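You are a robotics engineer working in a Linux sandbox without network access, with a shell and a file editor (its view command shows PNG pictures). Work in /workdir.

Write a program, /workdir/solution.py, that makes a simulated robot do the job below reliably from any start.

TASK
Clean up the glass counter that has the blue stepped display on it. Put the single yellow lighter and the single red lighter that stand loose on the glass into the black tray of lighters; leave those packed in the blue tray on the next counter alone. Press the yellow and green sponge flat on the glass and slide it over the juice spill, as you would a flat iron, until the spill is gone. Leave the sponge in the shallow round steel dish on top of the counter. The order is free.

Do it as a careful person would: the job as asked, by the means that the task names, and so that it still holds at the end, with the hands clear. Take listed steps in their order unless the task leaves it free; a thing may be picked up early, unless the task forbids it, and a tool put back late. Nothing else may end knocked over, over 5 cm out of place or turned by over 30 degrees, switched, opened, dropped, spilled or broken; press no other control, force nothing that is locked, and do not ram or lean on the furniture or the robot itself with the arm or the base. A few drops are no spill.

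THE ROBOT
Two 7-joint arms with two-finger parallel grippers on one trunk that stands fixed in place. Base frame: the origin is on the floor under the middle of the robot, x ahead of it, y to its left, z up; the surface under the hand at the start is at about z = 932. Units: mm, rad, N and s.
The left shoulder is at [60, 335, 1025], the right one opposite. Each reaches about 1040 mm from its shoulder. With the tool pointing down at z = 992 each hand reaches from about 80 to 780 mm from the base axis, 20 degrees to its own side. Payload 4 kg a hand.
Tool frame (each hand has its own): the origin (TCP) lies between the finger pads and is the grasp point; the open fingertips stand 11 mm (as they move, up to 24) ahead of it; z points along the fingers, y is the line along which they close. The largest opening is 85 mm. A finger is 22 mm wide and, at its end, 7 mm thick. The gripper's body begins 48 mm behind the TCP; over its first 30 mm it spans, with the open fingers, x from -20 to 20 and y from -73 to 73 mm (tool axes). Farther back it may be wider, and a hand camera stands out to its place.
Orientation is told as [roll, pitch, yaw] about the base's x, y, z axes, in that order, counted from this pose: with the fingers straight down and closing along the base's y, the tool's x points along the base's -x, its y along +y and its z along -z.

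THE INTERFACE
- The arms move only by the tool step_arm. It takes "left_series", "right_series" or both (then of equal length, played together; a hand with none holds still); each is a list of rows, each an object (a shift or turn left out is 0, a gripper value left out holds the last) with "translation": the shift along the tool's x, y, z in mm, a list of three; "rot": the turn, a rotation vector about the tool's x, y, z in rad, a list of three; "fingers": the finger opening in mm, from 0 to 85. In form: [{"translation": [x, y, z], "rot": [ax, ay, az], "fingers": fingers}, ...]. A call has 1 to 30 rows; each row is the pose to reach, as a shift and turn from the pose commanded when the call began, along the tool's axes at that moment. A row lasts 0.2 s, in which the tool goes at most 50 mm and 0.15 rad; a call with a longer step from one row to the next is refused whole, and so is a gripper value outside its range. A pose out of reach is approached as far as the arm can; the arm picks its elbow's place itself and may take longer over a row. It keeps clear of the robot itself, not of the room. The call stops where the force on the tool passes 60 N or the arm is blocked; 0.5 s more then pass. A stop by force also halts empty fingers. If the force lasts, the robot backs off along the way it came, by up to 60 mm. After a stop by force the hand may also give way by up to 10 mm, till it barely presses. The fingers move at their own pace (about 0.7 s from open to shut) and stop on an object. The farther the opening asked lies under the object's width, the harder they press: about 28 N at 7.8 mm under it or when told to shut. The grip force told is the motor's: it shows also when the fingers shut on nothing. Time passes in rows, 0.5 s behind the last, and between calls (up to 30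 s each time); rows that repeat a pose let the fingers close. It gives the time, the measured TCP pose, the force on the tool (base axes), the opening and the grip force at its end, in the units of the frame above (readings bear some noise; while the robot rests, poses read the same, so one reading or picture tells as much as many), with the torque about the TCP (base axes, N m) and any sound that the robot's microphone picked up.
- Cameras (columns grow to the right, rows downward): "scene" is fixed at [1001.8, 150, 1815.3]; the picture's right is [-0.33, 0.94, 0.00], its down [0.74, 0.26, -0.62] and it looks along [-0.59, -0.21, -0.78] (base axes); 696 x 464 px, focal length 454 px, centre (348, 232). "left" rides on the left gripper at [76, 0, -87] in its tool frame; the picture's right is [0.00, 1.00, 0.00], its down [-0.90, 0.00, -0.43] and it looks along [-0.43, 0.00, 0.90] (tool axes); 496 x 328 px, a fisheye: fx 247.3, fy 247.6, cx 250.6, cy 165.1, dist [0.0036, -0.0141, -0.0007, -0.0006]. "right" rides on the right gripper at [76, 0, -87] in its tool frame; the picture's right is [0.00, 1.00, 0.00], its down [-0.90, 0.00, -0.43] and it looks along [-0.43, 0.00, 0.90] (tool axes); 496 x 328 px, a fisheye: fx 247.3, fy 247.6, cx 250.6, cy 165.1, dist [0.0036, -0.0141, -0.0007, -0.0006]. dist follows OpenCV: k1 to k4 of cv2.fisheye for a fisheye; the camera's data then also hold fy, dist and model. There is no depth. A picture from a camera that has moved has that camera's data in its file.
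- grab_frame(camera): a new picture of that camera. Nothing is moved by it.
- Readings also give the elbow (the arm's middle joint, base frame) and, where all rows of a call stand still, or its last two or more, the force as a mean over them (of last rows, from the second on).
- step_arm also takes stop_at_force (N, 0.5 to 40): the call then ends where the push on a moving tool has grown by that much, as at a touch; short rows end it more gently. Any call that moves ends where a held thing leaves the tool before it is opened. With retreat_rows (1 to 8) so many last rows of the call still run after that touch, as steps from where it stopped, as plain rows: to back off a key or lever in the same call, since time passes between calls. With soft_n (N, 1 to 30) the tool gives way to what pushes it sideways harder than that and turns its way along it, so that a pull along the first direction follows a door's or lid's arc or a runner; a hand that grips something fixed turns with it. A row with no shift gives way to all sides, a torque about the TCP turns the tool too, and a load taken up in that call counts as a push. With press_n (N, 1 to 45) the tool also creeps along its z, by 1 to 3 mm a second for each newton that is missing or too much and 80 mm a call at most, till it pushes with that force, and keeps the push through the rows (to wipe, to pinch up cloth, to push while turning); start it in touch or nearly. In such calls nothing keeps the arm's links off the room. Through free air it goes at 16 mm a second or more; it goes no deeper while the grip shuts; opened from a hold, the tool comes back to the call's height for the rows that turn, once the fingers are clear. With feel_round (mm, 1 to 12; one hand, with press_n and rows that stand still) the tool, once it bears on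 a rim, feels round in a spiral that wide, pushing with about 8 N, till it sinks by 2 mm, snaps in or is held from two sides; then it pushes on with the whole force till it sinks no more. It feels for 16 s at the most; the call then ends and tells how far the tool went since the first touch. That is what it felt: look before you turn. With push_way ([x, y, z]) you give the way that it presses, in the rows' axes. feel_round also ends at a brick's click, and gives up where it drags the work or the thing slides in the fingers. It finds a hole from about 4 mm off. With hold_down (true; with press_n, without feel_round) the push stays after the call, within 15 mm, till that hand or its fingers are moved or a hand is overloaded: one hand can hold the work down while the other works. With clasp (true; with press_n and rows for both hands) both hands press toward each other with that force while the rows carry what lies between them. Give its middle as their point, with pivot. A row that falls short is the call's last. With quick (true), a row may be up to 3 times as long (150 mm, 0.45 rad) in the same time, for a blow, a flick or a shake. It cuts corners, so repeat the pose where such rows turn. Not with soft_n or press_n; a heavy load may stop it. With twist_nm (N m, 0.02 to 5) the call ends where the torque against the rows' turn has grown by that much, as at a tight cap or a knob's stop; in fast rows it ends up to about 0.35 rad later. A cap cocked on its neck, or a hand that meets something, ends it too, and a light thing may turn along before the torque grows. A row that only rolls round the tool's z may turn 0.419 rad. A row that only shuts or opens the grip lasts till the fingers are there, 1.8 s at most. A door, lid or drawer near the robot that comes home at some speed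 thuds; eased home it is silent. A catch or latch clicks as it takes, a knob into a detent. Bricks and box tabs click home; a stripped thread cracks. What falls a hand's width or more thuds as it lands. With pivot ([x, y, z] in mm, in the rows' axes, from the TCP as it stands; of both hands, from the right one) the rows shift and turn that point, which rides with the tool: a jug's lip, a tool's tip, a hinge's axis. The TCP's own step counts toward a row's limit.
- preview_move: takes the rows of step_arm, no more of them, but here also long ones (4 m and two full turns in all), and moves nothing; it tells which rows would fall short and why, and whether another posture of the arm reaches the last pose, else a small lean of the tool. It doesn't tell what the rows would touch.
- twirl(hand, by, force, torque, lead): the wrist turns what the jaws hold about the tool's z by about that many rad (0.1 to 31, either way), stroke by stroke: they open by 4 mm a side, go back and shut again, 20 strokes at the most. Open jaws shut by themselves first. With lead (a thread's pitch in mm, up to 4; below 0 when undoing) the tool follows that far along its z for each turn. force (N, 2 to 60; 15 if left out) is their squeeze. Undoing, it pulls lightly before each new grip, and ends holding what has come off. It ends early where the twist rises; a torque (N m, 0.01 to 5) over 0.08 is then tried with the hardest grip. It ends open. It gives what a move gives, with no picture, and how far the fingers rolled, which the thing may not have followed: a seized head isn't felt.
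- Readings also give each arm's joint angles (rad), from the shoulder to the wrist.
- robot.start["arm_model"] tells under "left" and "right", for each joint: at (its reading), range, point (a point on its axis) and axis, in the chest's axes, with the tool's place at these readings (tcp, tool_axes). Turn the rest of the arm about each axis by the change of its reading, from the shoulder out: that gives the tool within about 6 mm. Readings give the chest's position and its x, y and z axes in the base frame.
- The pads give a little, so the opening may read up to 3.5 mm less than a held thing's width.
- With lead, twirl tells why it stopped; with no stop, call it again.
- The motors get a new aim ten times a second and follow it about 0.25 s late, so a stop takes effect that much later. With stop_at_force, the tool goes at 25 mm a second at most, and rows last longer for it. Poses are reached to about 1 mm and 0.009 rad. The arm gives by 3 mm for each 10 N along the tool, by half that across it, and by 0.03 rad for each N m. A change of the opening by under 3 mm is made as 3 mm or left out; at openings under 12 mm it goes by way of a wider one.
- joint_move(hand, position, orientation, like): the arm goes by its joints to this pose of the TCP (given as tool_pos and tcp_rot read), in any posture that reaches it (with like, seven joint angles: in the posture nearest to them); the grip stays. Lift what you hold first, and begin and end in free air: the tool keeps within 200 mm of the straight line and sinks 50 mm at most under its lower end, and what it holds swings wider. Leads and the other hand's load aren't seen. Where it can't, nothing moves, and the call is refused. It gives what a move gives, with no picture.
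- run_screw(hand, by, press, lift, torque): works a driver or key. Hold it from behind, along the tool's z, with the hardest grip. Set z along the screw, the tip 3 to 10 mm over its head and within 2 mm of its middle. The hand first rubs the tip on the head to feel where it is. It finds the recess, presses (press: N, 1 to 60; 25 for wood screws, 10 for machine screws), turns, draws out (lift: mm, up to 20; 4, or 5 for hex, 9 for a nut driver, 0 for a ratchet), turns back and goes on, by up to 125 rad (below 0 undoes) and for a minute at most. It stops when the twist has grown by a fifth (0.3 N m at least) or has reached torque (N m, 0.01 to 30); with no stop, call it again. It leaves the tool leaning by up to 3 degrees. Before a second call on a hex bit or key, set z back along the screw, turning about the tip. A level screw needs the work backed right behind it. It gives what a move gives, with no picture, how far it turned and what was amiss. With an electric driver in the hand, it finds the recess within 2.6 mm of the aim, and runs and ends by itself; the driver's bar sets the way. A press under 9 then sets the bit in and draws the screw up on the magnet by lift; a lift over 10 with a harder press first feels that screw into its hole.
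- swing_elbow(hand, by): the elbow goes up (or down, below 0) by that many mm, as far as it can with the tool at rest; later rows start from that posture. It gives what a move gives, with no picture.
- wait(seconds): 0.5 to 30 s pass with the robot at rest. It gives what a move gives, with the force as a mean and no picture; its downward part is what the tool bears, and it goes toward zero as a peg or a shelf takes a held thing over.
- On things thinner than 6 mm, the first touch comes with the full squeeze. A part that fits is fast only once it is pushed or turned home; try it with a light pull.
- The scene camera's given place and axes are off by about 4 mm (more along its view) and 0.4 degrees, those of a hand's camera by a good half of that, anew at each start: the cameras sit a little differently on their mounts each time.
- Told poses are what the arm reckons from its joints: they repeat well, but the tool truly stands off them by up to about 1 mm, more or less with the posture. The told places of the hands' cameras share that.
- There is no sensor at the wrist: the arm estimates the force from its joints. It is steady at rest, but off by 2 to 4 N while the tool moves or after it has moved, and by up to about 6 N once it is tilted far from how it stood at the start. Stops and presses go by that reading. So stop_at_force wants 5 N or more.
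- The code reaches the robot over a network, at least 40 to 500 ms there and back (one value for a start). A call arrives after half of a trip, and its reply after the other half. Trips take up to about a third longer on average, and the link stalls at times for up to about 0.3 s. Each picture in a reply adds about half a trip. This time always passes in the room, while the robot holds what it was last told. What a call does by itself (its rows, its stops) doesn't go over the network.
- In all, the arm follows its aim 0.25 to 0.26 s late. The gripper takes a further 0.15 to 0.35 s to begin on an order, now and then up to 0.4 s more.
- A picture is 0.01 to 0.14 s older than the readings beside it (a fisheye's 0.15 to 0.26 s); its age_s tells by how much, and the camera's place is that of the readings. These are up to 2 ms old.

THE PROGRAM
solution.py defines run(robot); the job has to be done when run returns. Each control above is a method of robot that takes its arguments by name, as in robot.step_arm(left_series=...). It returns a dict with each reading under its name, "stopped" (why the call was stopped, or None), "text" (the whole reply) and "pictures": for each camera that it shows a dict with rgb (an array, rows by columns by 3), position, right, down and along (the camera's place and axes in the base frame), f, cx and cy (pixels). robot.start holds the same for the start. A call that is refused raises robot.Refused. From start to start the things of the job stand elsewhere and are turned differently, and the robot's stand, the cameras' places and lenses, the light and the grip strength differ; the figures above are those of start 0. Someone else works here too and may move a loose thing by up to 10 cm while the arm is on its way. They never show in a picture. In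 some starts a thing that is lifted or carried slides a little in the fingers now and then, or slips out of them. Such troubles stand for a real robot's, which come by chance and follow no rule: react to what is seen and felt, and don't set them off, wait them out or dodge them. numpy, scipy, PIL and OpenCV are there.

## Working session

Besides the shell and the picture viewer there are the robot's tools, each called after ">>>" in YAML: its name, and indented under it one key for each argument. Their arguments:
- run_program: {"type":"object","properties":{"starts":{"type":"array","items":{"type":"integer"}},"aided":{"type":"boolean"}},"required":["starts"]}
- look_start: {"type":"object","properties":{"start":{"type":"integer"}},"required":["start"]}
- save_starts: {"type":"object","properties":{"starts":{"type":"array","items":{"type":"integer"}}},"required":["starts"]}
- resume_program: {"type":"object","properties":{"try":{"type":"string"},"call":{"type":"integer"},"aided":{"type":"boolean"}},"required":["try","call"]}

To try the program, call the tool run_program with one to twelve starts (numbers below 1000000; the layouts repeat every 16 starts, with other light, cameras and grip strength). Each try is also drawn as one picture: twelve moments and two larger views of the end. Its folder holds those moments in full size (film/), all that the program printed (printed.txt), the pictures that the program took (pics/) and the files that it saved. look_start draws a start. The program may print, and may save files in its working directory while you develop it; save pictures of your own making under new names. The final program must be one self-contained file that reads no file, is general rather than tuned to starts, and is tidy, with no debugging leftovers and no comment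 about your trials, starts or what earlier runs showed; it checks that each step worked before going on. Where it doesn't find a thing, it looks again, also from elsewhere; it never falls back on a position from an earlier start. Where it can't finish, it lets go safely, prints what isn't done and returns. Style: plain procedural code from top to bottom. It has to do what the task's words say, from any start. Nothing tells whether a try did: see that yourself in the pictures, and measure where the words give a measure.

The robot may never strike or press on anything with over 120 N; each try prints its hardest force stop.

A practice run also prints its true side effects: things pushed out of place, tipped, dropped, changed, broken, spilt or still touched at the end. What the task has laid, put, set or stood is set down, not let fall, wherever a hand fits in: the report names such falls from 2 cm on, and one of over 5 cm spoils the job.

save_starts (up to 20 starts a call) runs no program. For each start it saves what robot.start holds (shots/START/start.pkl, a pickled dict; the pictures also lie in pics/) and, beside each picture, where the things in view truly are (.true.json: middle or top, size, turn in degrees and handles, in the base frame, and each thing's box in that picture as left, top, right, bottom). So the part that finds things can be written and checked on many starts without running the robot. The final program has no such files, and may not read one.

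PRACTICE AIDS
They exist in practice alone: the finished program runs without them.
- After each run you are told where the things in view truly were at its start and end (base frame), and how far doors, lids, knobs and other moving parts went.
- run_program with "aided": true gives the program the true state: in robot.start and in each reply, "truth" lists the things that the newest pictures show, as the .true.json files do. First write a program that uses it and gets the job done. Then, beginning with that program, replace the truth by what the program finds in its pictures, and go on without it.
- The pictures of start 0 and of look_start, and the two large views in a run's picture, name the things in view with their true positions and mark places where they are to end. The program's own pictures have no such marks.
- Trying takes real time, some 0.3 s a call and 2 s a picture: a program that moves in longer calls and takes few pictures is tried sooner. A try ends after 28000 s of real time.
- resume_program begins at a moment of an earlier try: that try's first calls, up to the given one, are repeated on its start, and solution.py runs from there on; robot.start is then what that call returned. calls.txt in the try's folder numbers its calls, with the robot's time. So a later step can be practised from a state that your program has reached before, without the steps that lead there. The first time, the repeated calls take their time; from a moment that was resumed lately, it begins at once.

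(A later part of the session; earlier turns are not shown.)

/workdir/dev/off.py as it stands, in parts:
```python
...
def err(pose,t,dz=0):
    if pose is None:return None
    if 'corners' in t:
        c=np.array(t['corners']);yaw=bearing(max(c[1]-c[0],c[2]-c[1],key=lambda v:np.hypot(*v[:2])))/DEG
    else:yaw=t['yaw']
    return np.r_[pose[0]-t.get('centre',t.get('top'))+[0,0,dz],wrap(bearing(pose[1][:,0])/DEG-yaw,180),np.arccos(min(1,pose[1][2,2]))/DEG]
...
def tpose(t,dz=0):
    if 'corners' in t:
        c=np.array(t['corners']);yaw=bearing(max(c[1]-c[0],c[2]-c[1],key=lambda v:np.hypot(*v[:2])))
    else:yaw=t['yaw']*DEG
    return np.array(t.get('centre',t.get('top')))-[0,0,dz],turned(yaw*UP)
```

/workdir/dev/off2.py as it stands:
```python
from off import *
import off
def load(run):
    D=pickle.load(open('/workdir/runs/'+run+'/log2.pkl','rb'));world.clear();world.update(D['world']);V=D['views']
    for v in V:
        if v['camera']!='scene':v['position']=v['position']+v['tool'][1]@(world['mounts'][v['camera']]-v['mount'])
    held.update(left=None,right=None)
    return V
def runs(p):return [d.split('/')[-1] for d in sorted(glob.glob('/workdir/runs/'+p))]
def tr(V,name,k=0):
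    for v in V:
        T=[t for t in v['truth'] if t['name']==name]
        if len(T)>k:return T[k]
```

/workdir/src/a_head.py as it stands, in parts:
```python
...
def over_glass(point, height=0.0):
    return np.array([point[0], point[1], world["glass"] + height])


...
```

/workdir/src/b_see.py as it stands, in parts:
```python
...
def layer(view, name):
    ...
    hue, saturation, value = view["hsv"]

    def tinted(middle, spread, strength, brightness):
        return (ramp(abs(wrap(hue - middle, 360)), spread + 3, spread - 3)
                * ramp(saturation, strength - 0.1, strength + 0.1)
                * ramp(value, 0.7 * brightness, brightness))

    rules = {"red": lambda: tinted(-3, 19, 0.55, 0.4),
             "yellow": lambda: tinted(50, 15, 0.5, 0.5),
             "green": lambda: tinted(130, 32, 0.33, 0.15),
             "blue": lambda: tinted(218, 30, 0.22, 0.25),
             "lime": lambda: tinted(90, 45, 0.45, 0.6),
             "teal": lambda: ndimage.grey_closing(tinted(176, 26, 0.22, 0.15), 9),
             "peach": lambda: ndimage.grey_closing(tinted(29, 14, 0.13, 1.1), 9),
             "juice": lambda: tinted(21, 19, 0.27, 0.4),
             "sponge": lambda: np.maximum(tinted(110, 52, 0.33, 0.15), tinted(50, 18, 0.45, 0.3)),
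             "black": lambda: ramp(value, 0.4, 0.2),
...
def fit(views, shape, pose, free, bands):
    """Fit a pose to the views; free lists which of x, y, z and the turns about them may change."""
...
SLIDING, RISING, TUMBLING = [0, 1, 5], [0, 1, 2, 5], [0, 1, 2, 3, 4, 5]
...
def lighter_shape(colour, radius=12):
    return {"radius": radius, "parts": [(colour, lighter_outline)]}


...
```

>>> run_program:
  starts: [0]
  aided: true

```text
start 0: the program ran to its end; ended at 58 s after 15 calls; force stops 0; side effects: none; picture: runs/011_start0/film.png
truly, at the start (base frame, mm): lighter middle [517.0, 208.0, 972.0], turned -37.0 degrees; black lighter tray top [737.0, -83.0, 936.0], turned 94.0 degrees; lighter middle [553.0, 270.0, 972.0], turned -57.0 degrees; sponge middle [349.0, -502.0, 948.0]; used ashtray top [347.0, -22.0, 936.0], turned -179.0 degrees; rolling paper box middle [557.0, 40.0, 971.0], turned -87.0 degrees; rolling paper box middle [557.0, 40.0, 945.0], turned -82.0 degrees; used steel ashtray middle [347.0, -22.0, 947.0], turned -179.0 degrees; pouch pack middle [484.0, 474.0, 1059.0], turned -87.0 degrees; rolling paper box middle [560.0, -191.0, 971.0], turned -87.0 degrees; pouch pack middle [417.0, 470.0, 974.0], turned -87.0 degrees; pouch pack middle [550.0, 478.0, 1144.0], turned -87.0 degrees; rolling paper box middle [560.0, -191.0, 945.0], turned -90.0 degrees; incense box middle [737.0, 221.0, 1002.0], turned -57.0 degrees; incense box middle [722.0, 300.0, 1002.0], turned -67.0 degrees; pouch pack middle [481.0, 532.0, 1059.0], turned -86.0 degrees
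truly, at the end (base frame, mm): lighter middle [517.0, 208.0, 972.0], turned -37.0 degrees; black lighter tray top [737.0, -83.0, 936.0], turned 94.0 degrees; lighter middle [553.0, 270.0, 972.0], turned -57.0 degrees; sponge middle [349.0, -502.0, 948.0]; used ashtray top [347.0, -22.0, 936.0], turned -179.0 degrees; lighter middle [736.0, -67.0, 976.0], turned 94.0 degrees; lighter middle [734.0, -36.0, 976.0], turned 94.0 degrees; lighter middle [738.0, -99.0, 976.0], turned 94.0 degrees; lighter middle [733.0, -4.0, 976.0], turned 94.0 degrees; lighter middle [740.0, -130.0, 976.0], turned 94.0 degrees; black lighter tray middle [737.0, -83.0, 957.0], turned 94.0 degrees; lighter middle [742.0, -162.0, 976.0], turned 94.0 degrees; rolling paper box middle [557.0, 40.0, 971.0], turned -87.0 degrees; rolling paper box middle [560.0, -191.0, 971.0], turned -87.0 degrees; rolling paper box middle [557.0, 40.0, 945.0], turned -82.0 degrees; rolling paper box middle [560.0, -191.0, 945.0], turned -90.0 degrees
cpu 0 t 58.4 pictures 0
```

```bash
cd /workdir && sed 's/ \+/ /g; s/F \[.*q/q/' runs/011_start0/trace.txt | cut -c1-250 | head -36
```

```text
 . 1.9 [ 0.4 0. -0. 1.3 -0. 1.8 2.2] dt 1.9 3.47
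 . 1.9 R [ 340. -200. 1220.] err [-0.2 -0.4 0.6] 4 q [ 0.5 0. 0.1 1.3 -0. 1.8 2.2] 
 . 9.3 [ 0.1 -0. -0. 1.3 -0. 1.8 -0.1] dt 7.4 13.69
 . 9.3 R [ 340. -300. 1220.] err [0. 0.2 0.4] 4 q [ 0.3 -0.1 0.1 1.4 0. 1.8 -0.1] 
 . 12.8 [-0.8 -0.3 -0. 1.8 -0.3 1.4 0.8] dt 3.5 6.85
 . 12.8 R [ 300. -460. 1170.] err [-0.4 0. 0.1] 6 q [-0.8 -0.3 0. 1.8 -0.3 1.4 0.8] 
 . 15.5 [0.3 0.1 0. 1.1 0. 1.9 2. ] dt 2.7 4.49
 . 15.5 L [ 380. 250. 1250.] err [ 0.1 0.4 -0.3] 2 q [ 0.2 0.1 -0.1 1.1 0. 1.9 2. ] 
 . 21.2 [-0.3 -0.1 0. 1.3 0. 1.9 0.3] dt 5.7 9.67
 . 21.2 L [ 300. 400. 1250.] err [0.4 0.1 0.5] 2 q [-0.2 -0.1 0. 1.3 0. 2. 0.3] 
 . 28.1 [ 1.3 0.3 -0. 1.1 0.4 1.6 -1.3] dt 6.9 12.6
 . 28.1 R [ 300. 100. 1170.] err [-0.1 0.2 0.2] 6 q [ 1.3 0.3 -0. 1.1 0.4 1.6 -1.3] 
 . 30.0 [ 1.1 -0. -0. 1.6 0.4 1.5 -1.2] dt 1.9 4.17
 . 30.0 R [ 300. -60. 1170.] err [-0.1 -0.9 0.1] 3 q [ 1.1 -0. -0. 1.6 0.3 1.4 -1.1] 
 . 32.6 [ 0.5 -0.4 -0. 1.8 0.2 1.4 -0.5] dt 2.6 5.6
 . 32.6 R [ 300. -260. 1170.] err [-0.4 -0.2 0.4] 4 q [ 0.5 -0.4 0. 1.8 0.2 1.4 -0.5] 
 . 36.5 [ 0.7 -0.4 0. 1.9 0.5 1. -0.8] dt 3.9 8.1
 . 36.5 L [ 400. 240. 1200.] err [ 0.1 -0.5 0.6] 3 q [ 0.6 -0.4 -0. 1.9 0.5 1. -0.8] 
 . 39.1 [ 0.8 -0.1 0. 2. 0.7 1. -1.4] dt 2.6 6.08
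 . 39.1 L [ 430. 230. 1100.] err [ 0. 0. -0.3] 5 q [ 0.7 -0.1 -0. 2. 0.7 1. -1.4] 
 . 47.3 [-0.1 -0.1 0. 2.1 -0.8 0.6 1.1] dt 8.2 15.9
 . 47.3 L [ 490. 240. 1100.] err [-0.3 0.1 0.2] 4 q [-0.1 -0.1 0. 2.1 -0.8 0.6 1.1] 
 . 53.5 [ 0.6 0.2 0. 1.8 0.6 0.5 -0.8] dt 6.2 11.47
 . 53.5 L [ 590. 100. 1100.] err [-0.3 0.1 -0.3] 6 q [ 0.6 0.2 0. 1.8 0.5 0.5 -0.8] 
 . 56.6 [ 0.8 0.8 0. 0.8 0.7 1.1 -1.1] dt 3.1 4.88
 . 56.6 L [ 700. -60. 1100.] err [ 0.3 0.1 -0.5] 5 q [ 0.8 0.8 0. 0.8 0.7 1.1 -1.1] 
 . 57.5 0.9
 . 57.5 L [ 700.1 -59.7 1100. ] err [0. 0. 0.] 0 q [ 0.8 0.8 0. 0.9 0.7 1.1 -1.1] 
 . 58.4 0.9
 . 58.4 R [ 299.9 -259.9 1170.3] err [0. 0. 0.] 0 q [ 0.5 -0.4 0. 1.8 0.2 1.4 -0.5] 
```

```bash
cd /workdir && grep -h -B1 -A2 "stop_at_force': 6" runs/009_start[0342]/printed.txt | grep " L " | sed 's/ \+/ /g; s/q \[[^]]*\]//' | cut -c1-130; echo; grep -h "press\|faded" runs/009_start4/printed.txt | sed 's/ \+/ /g; s/q \[[^]]*\]//' | head -6; grep -h "glass" runs/009_start?/printed.txt | sed 's/.*spill//'; cd dev; cat > t9.py <<'E'
from off2 import *
off.trace=lambda *a:Q.append((a[1],a[2]))
src=open('../src/b_see.py').read()
for rule in('tinted(50, 15, 0.5, 0.5)','tinted(50, 15, 0.42, 0.5)','tinted(50, 15, 0.36, 0.6)','tinted(52, 13, 0.4, 0.9)'):
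    exec(src.replace('tinted(50, 15, 0.5, 0.5)',rule),off.__dict__);print(rule);out=[]
    for r in runs('009*'):
        V=load(r);t=tr(V,'lighter');p=tpose(t,8.5)
        for vs in(V[4:9],V[10:12]):
            q,f=off.fit(vs,off.lighter_shape('yellow'),(over_glass(p[0],31),p[1]),SLIDING,[6,2.5]);out.append(np.r_[q*100,err(f,t,8.5)[[0,1,3]]])
    out=np.array(out);print(out[::2,0],out[1::2,0],out[1::2,3])
E
python3 t9.py
```

```text
 . 209.9 L [ 698.4 -43.9 1031.3] err [ 0.1 -0.8 0.1] 4 F [0.1, -0.4, 1.3] w 24.0 27.8  {'stop_at_force': 9} 
 . 215.6 L [ 698.4 -43.9 1005.3] err [0.3 0.3 9.1] 6 F [-1.5, -1.3, 0.5] w 24.0 27.9  {'stop_at_force': 6} stopped in row 25 (left
 . 217.0 L [ 698.8 -43.3 1014.4] err [0. 0. 0.] 0 F [-1.5, -0.2, 0.0] w 31.9 0.1  {'fingers': 32.0} 
 . 117.0 L [ 707.3 210.6 1038.6] err [-0.5 -0.5 -0.7] 8 F [-1.2, -0.6, 1.1] w 12.0 43.0  {'stop_at_force': 9} 
 . 122.0 L [ 707.3 210.6 1012.6] err [ 0.1 0. 10.5] 4 F [-0.8, -0.6, 2.8] w 12.0 42.9  {'stop_at_force': 6} stopped in row 21 (lef
 . 123.8 L [ 707.4 210.6 1023.2] err [0. 0. 0.] 0 F [-0.6, -0.7, 2.1] w 19.6 0.1  {'fingers': 20.0} 
 . 99.1 L [ 753.3 -100.3 1026.3] err [-0.7 0. -0.6] 7 F [-1.7, -0.9, -0.4] w 12.0 37.0  {'stop_at_force': 9} 
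 . 104.8 L [ 753.3 -100.3 1000.3] err [-0.1 0.1 10. ] 0 F [-0.8, 0.2, 0.6] w 12.0 36.8  {'stop_at_force': 6} stopped in row 25 (le
 . 106.6 L [ 754. -100.1 1010.2] err [0. 0. 0.] 0 F [-1.3, -0.2, -0.5] w 19.5 0.0  {'fingers': 20.0} 
 . 153.3 L [ 767.6 -52. 1026.3] err [ 0.1 0. -0.1] 3 F [-1.2, -0.1, 1.1] w 23.9 36.7  {'stop_at_force': 9} 
 . 158.9 L [ 767.6 -52. 1000.3] err [0.4 0.1 9.2] 2 F [-0.5, -1.0, 1.6] w 23.9 36.9  {'stop_at_force': 6} stopped in row 24 (left 
 . 160.7 L [ 768. -51.9 1009.5] err [0. 0. 0.] 0 F [-0.5, -0.6, 0.6] w 32.0 0.0  {'fingers': 31.9} 
 . 95.1 L [ 707.6 -36.7 1025.9] err [ 0.5 0. -0.2] 5 F [-1.0, 0.0, -0.3] w 11.9 25.3  {'stop_at_force': 9} 
 . 100.4 L [707.6 -36.7 999.9] err [ 0.2 -0.2 9.6] 5 F [0.6, 1.7, 0.1] w 11.9 25.4  {'stop_at_force': 6} stopped in row 23 (left h
 . 102.0 L [ 707.8 -36.9 1009.5] err [0. 0. 0.] 0 F [0.9, 1.8, -0.5] w 20.1 0.1  {'fingers': 19.9} 
 . 147.2 L [ 685.3 -128.3 1025.9] err [ 0.7 -0.4 -0.6] 4 F [0.3, 1.4, 0.8] w 24.1 24.3  {'stop_at_force': 9} 
 . 152.9 L [ 685.3 -128.3 999.9] err [0.5 0. 9.9] 11 F [0.7, 1.2, 0.6] w 24.1 24.6  {'stop_at_force': 6} stopped in row 25 (left h
 . 154.6 L [ 685.8 -128.1 1009.9] err [0. 0. 0.] 0 F [1.8, -0.2, 0.7] w 32.0 0.0  {'fingers': 32.1} 

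 . 194.5 R [439.8 67.3 971.4] err [-0.5 -0.8 1.6] 10 F [-3.1, -4.4, 7.2] w 30.9 11.7  {'press': 1} 
 . 200.6 R [369.9 100.8 971.4] err [ 1.5 -1.2 1.5] 9 F [-0.3, -3.6, 8.6] w 30.9 11.9  {'press': 1} 
 . 206.4 R [422.6 75. 971.4] err [-1.6 4.9 1.6] 13 F [-0.3, 4.6, 5.6] w 30.9 11.1  {'press': 1} 
 . 212.3 R [440.1 93.8 971.4] err [-0.3 -0.1 2. ] 11 F [-0.1, 3.1, 7.1] w 30.9 11.1  {'press': 1} 
 . 218.1 R [402.9 85.5 971.4] err [-0. -3. 1.1] 10 F [-1.9, -3.5, 7.8] w 30.9 12.0  {'press': 1} 
 . 236.9 R [439.8 67.3 971.4] err [ 0.2 -1.4 2.5] 2 F [-1.5, -3.6, 6.3] w 30.9 11.2  {'press': 1} 
 (array([381.5, 119. , 934.8]), array([98., 94.,  0.]))
 (array([393.3, 105.4, 934. ]), array([100.,  92.,   0.]))
 (array([427.7, 180.7, 942.1]), array([104.,  96.,   0.]))
 (array([424.4, 107.2, 941.8]), array([98., 92.,  0.]))
 (array([404. ,  87.2, 941.4]), array([98., 96.,  0.]))
 (array([357.6, 115.5, 935.7]), array([100.,  88.,   0.]))
 (array([343. , 129.5, 933.3]), array([98., 90.,  0.]))
 (array([403.1, 187.4, 938.8]), array([102.,  96.,   0.]))
tinted(50, 15, 0.5, 0.5)
[50.1 52.4 63.6 56.7 47.7 45.2 43.2 65. ] [58.3 63.3 64.4 66.4 60.5 59.5 35.6 64.7] [ 1.8  4.1  3.8  3.5 -1.1  5.2  6.9 -4.3]
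tinted(50, 15, 0.42, 0.5)
[56.3 53.9 62.8 59.  50.2 52.9 46.9 62.4] [59.2 60.6 62.8 64.9 59.3 60.7 42.7 65.8] [ -2.5  -7.4  -7.4  -2.4  -8.8  -1.2  12.9 -11.8]
tinted(50, 15, 0.36, 0.6)
[57.  52.4 60.4 59.6 50.4 53.  46.8 60.5] [58.3 57.8 60.3 62.3 57.3 58.5 41.1 64.6] [ -9.6 -18.8 -19.4 -11.5 -15.5  -7.3  14.6 -15.7]
tinted(52, 13, 0.4, 0.9)
[57.7 55.5 65.6 62.  52.6 54.3 48.6 64.9] [59.4 61.  63.6 64.5 58.4 59.3 43.2 65.1] [ -6.9 -10.1 -12.5  -5.8 -11.1  -4.9  12.5 -13.8]
```

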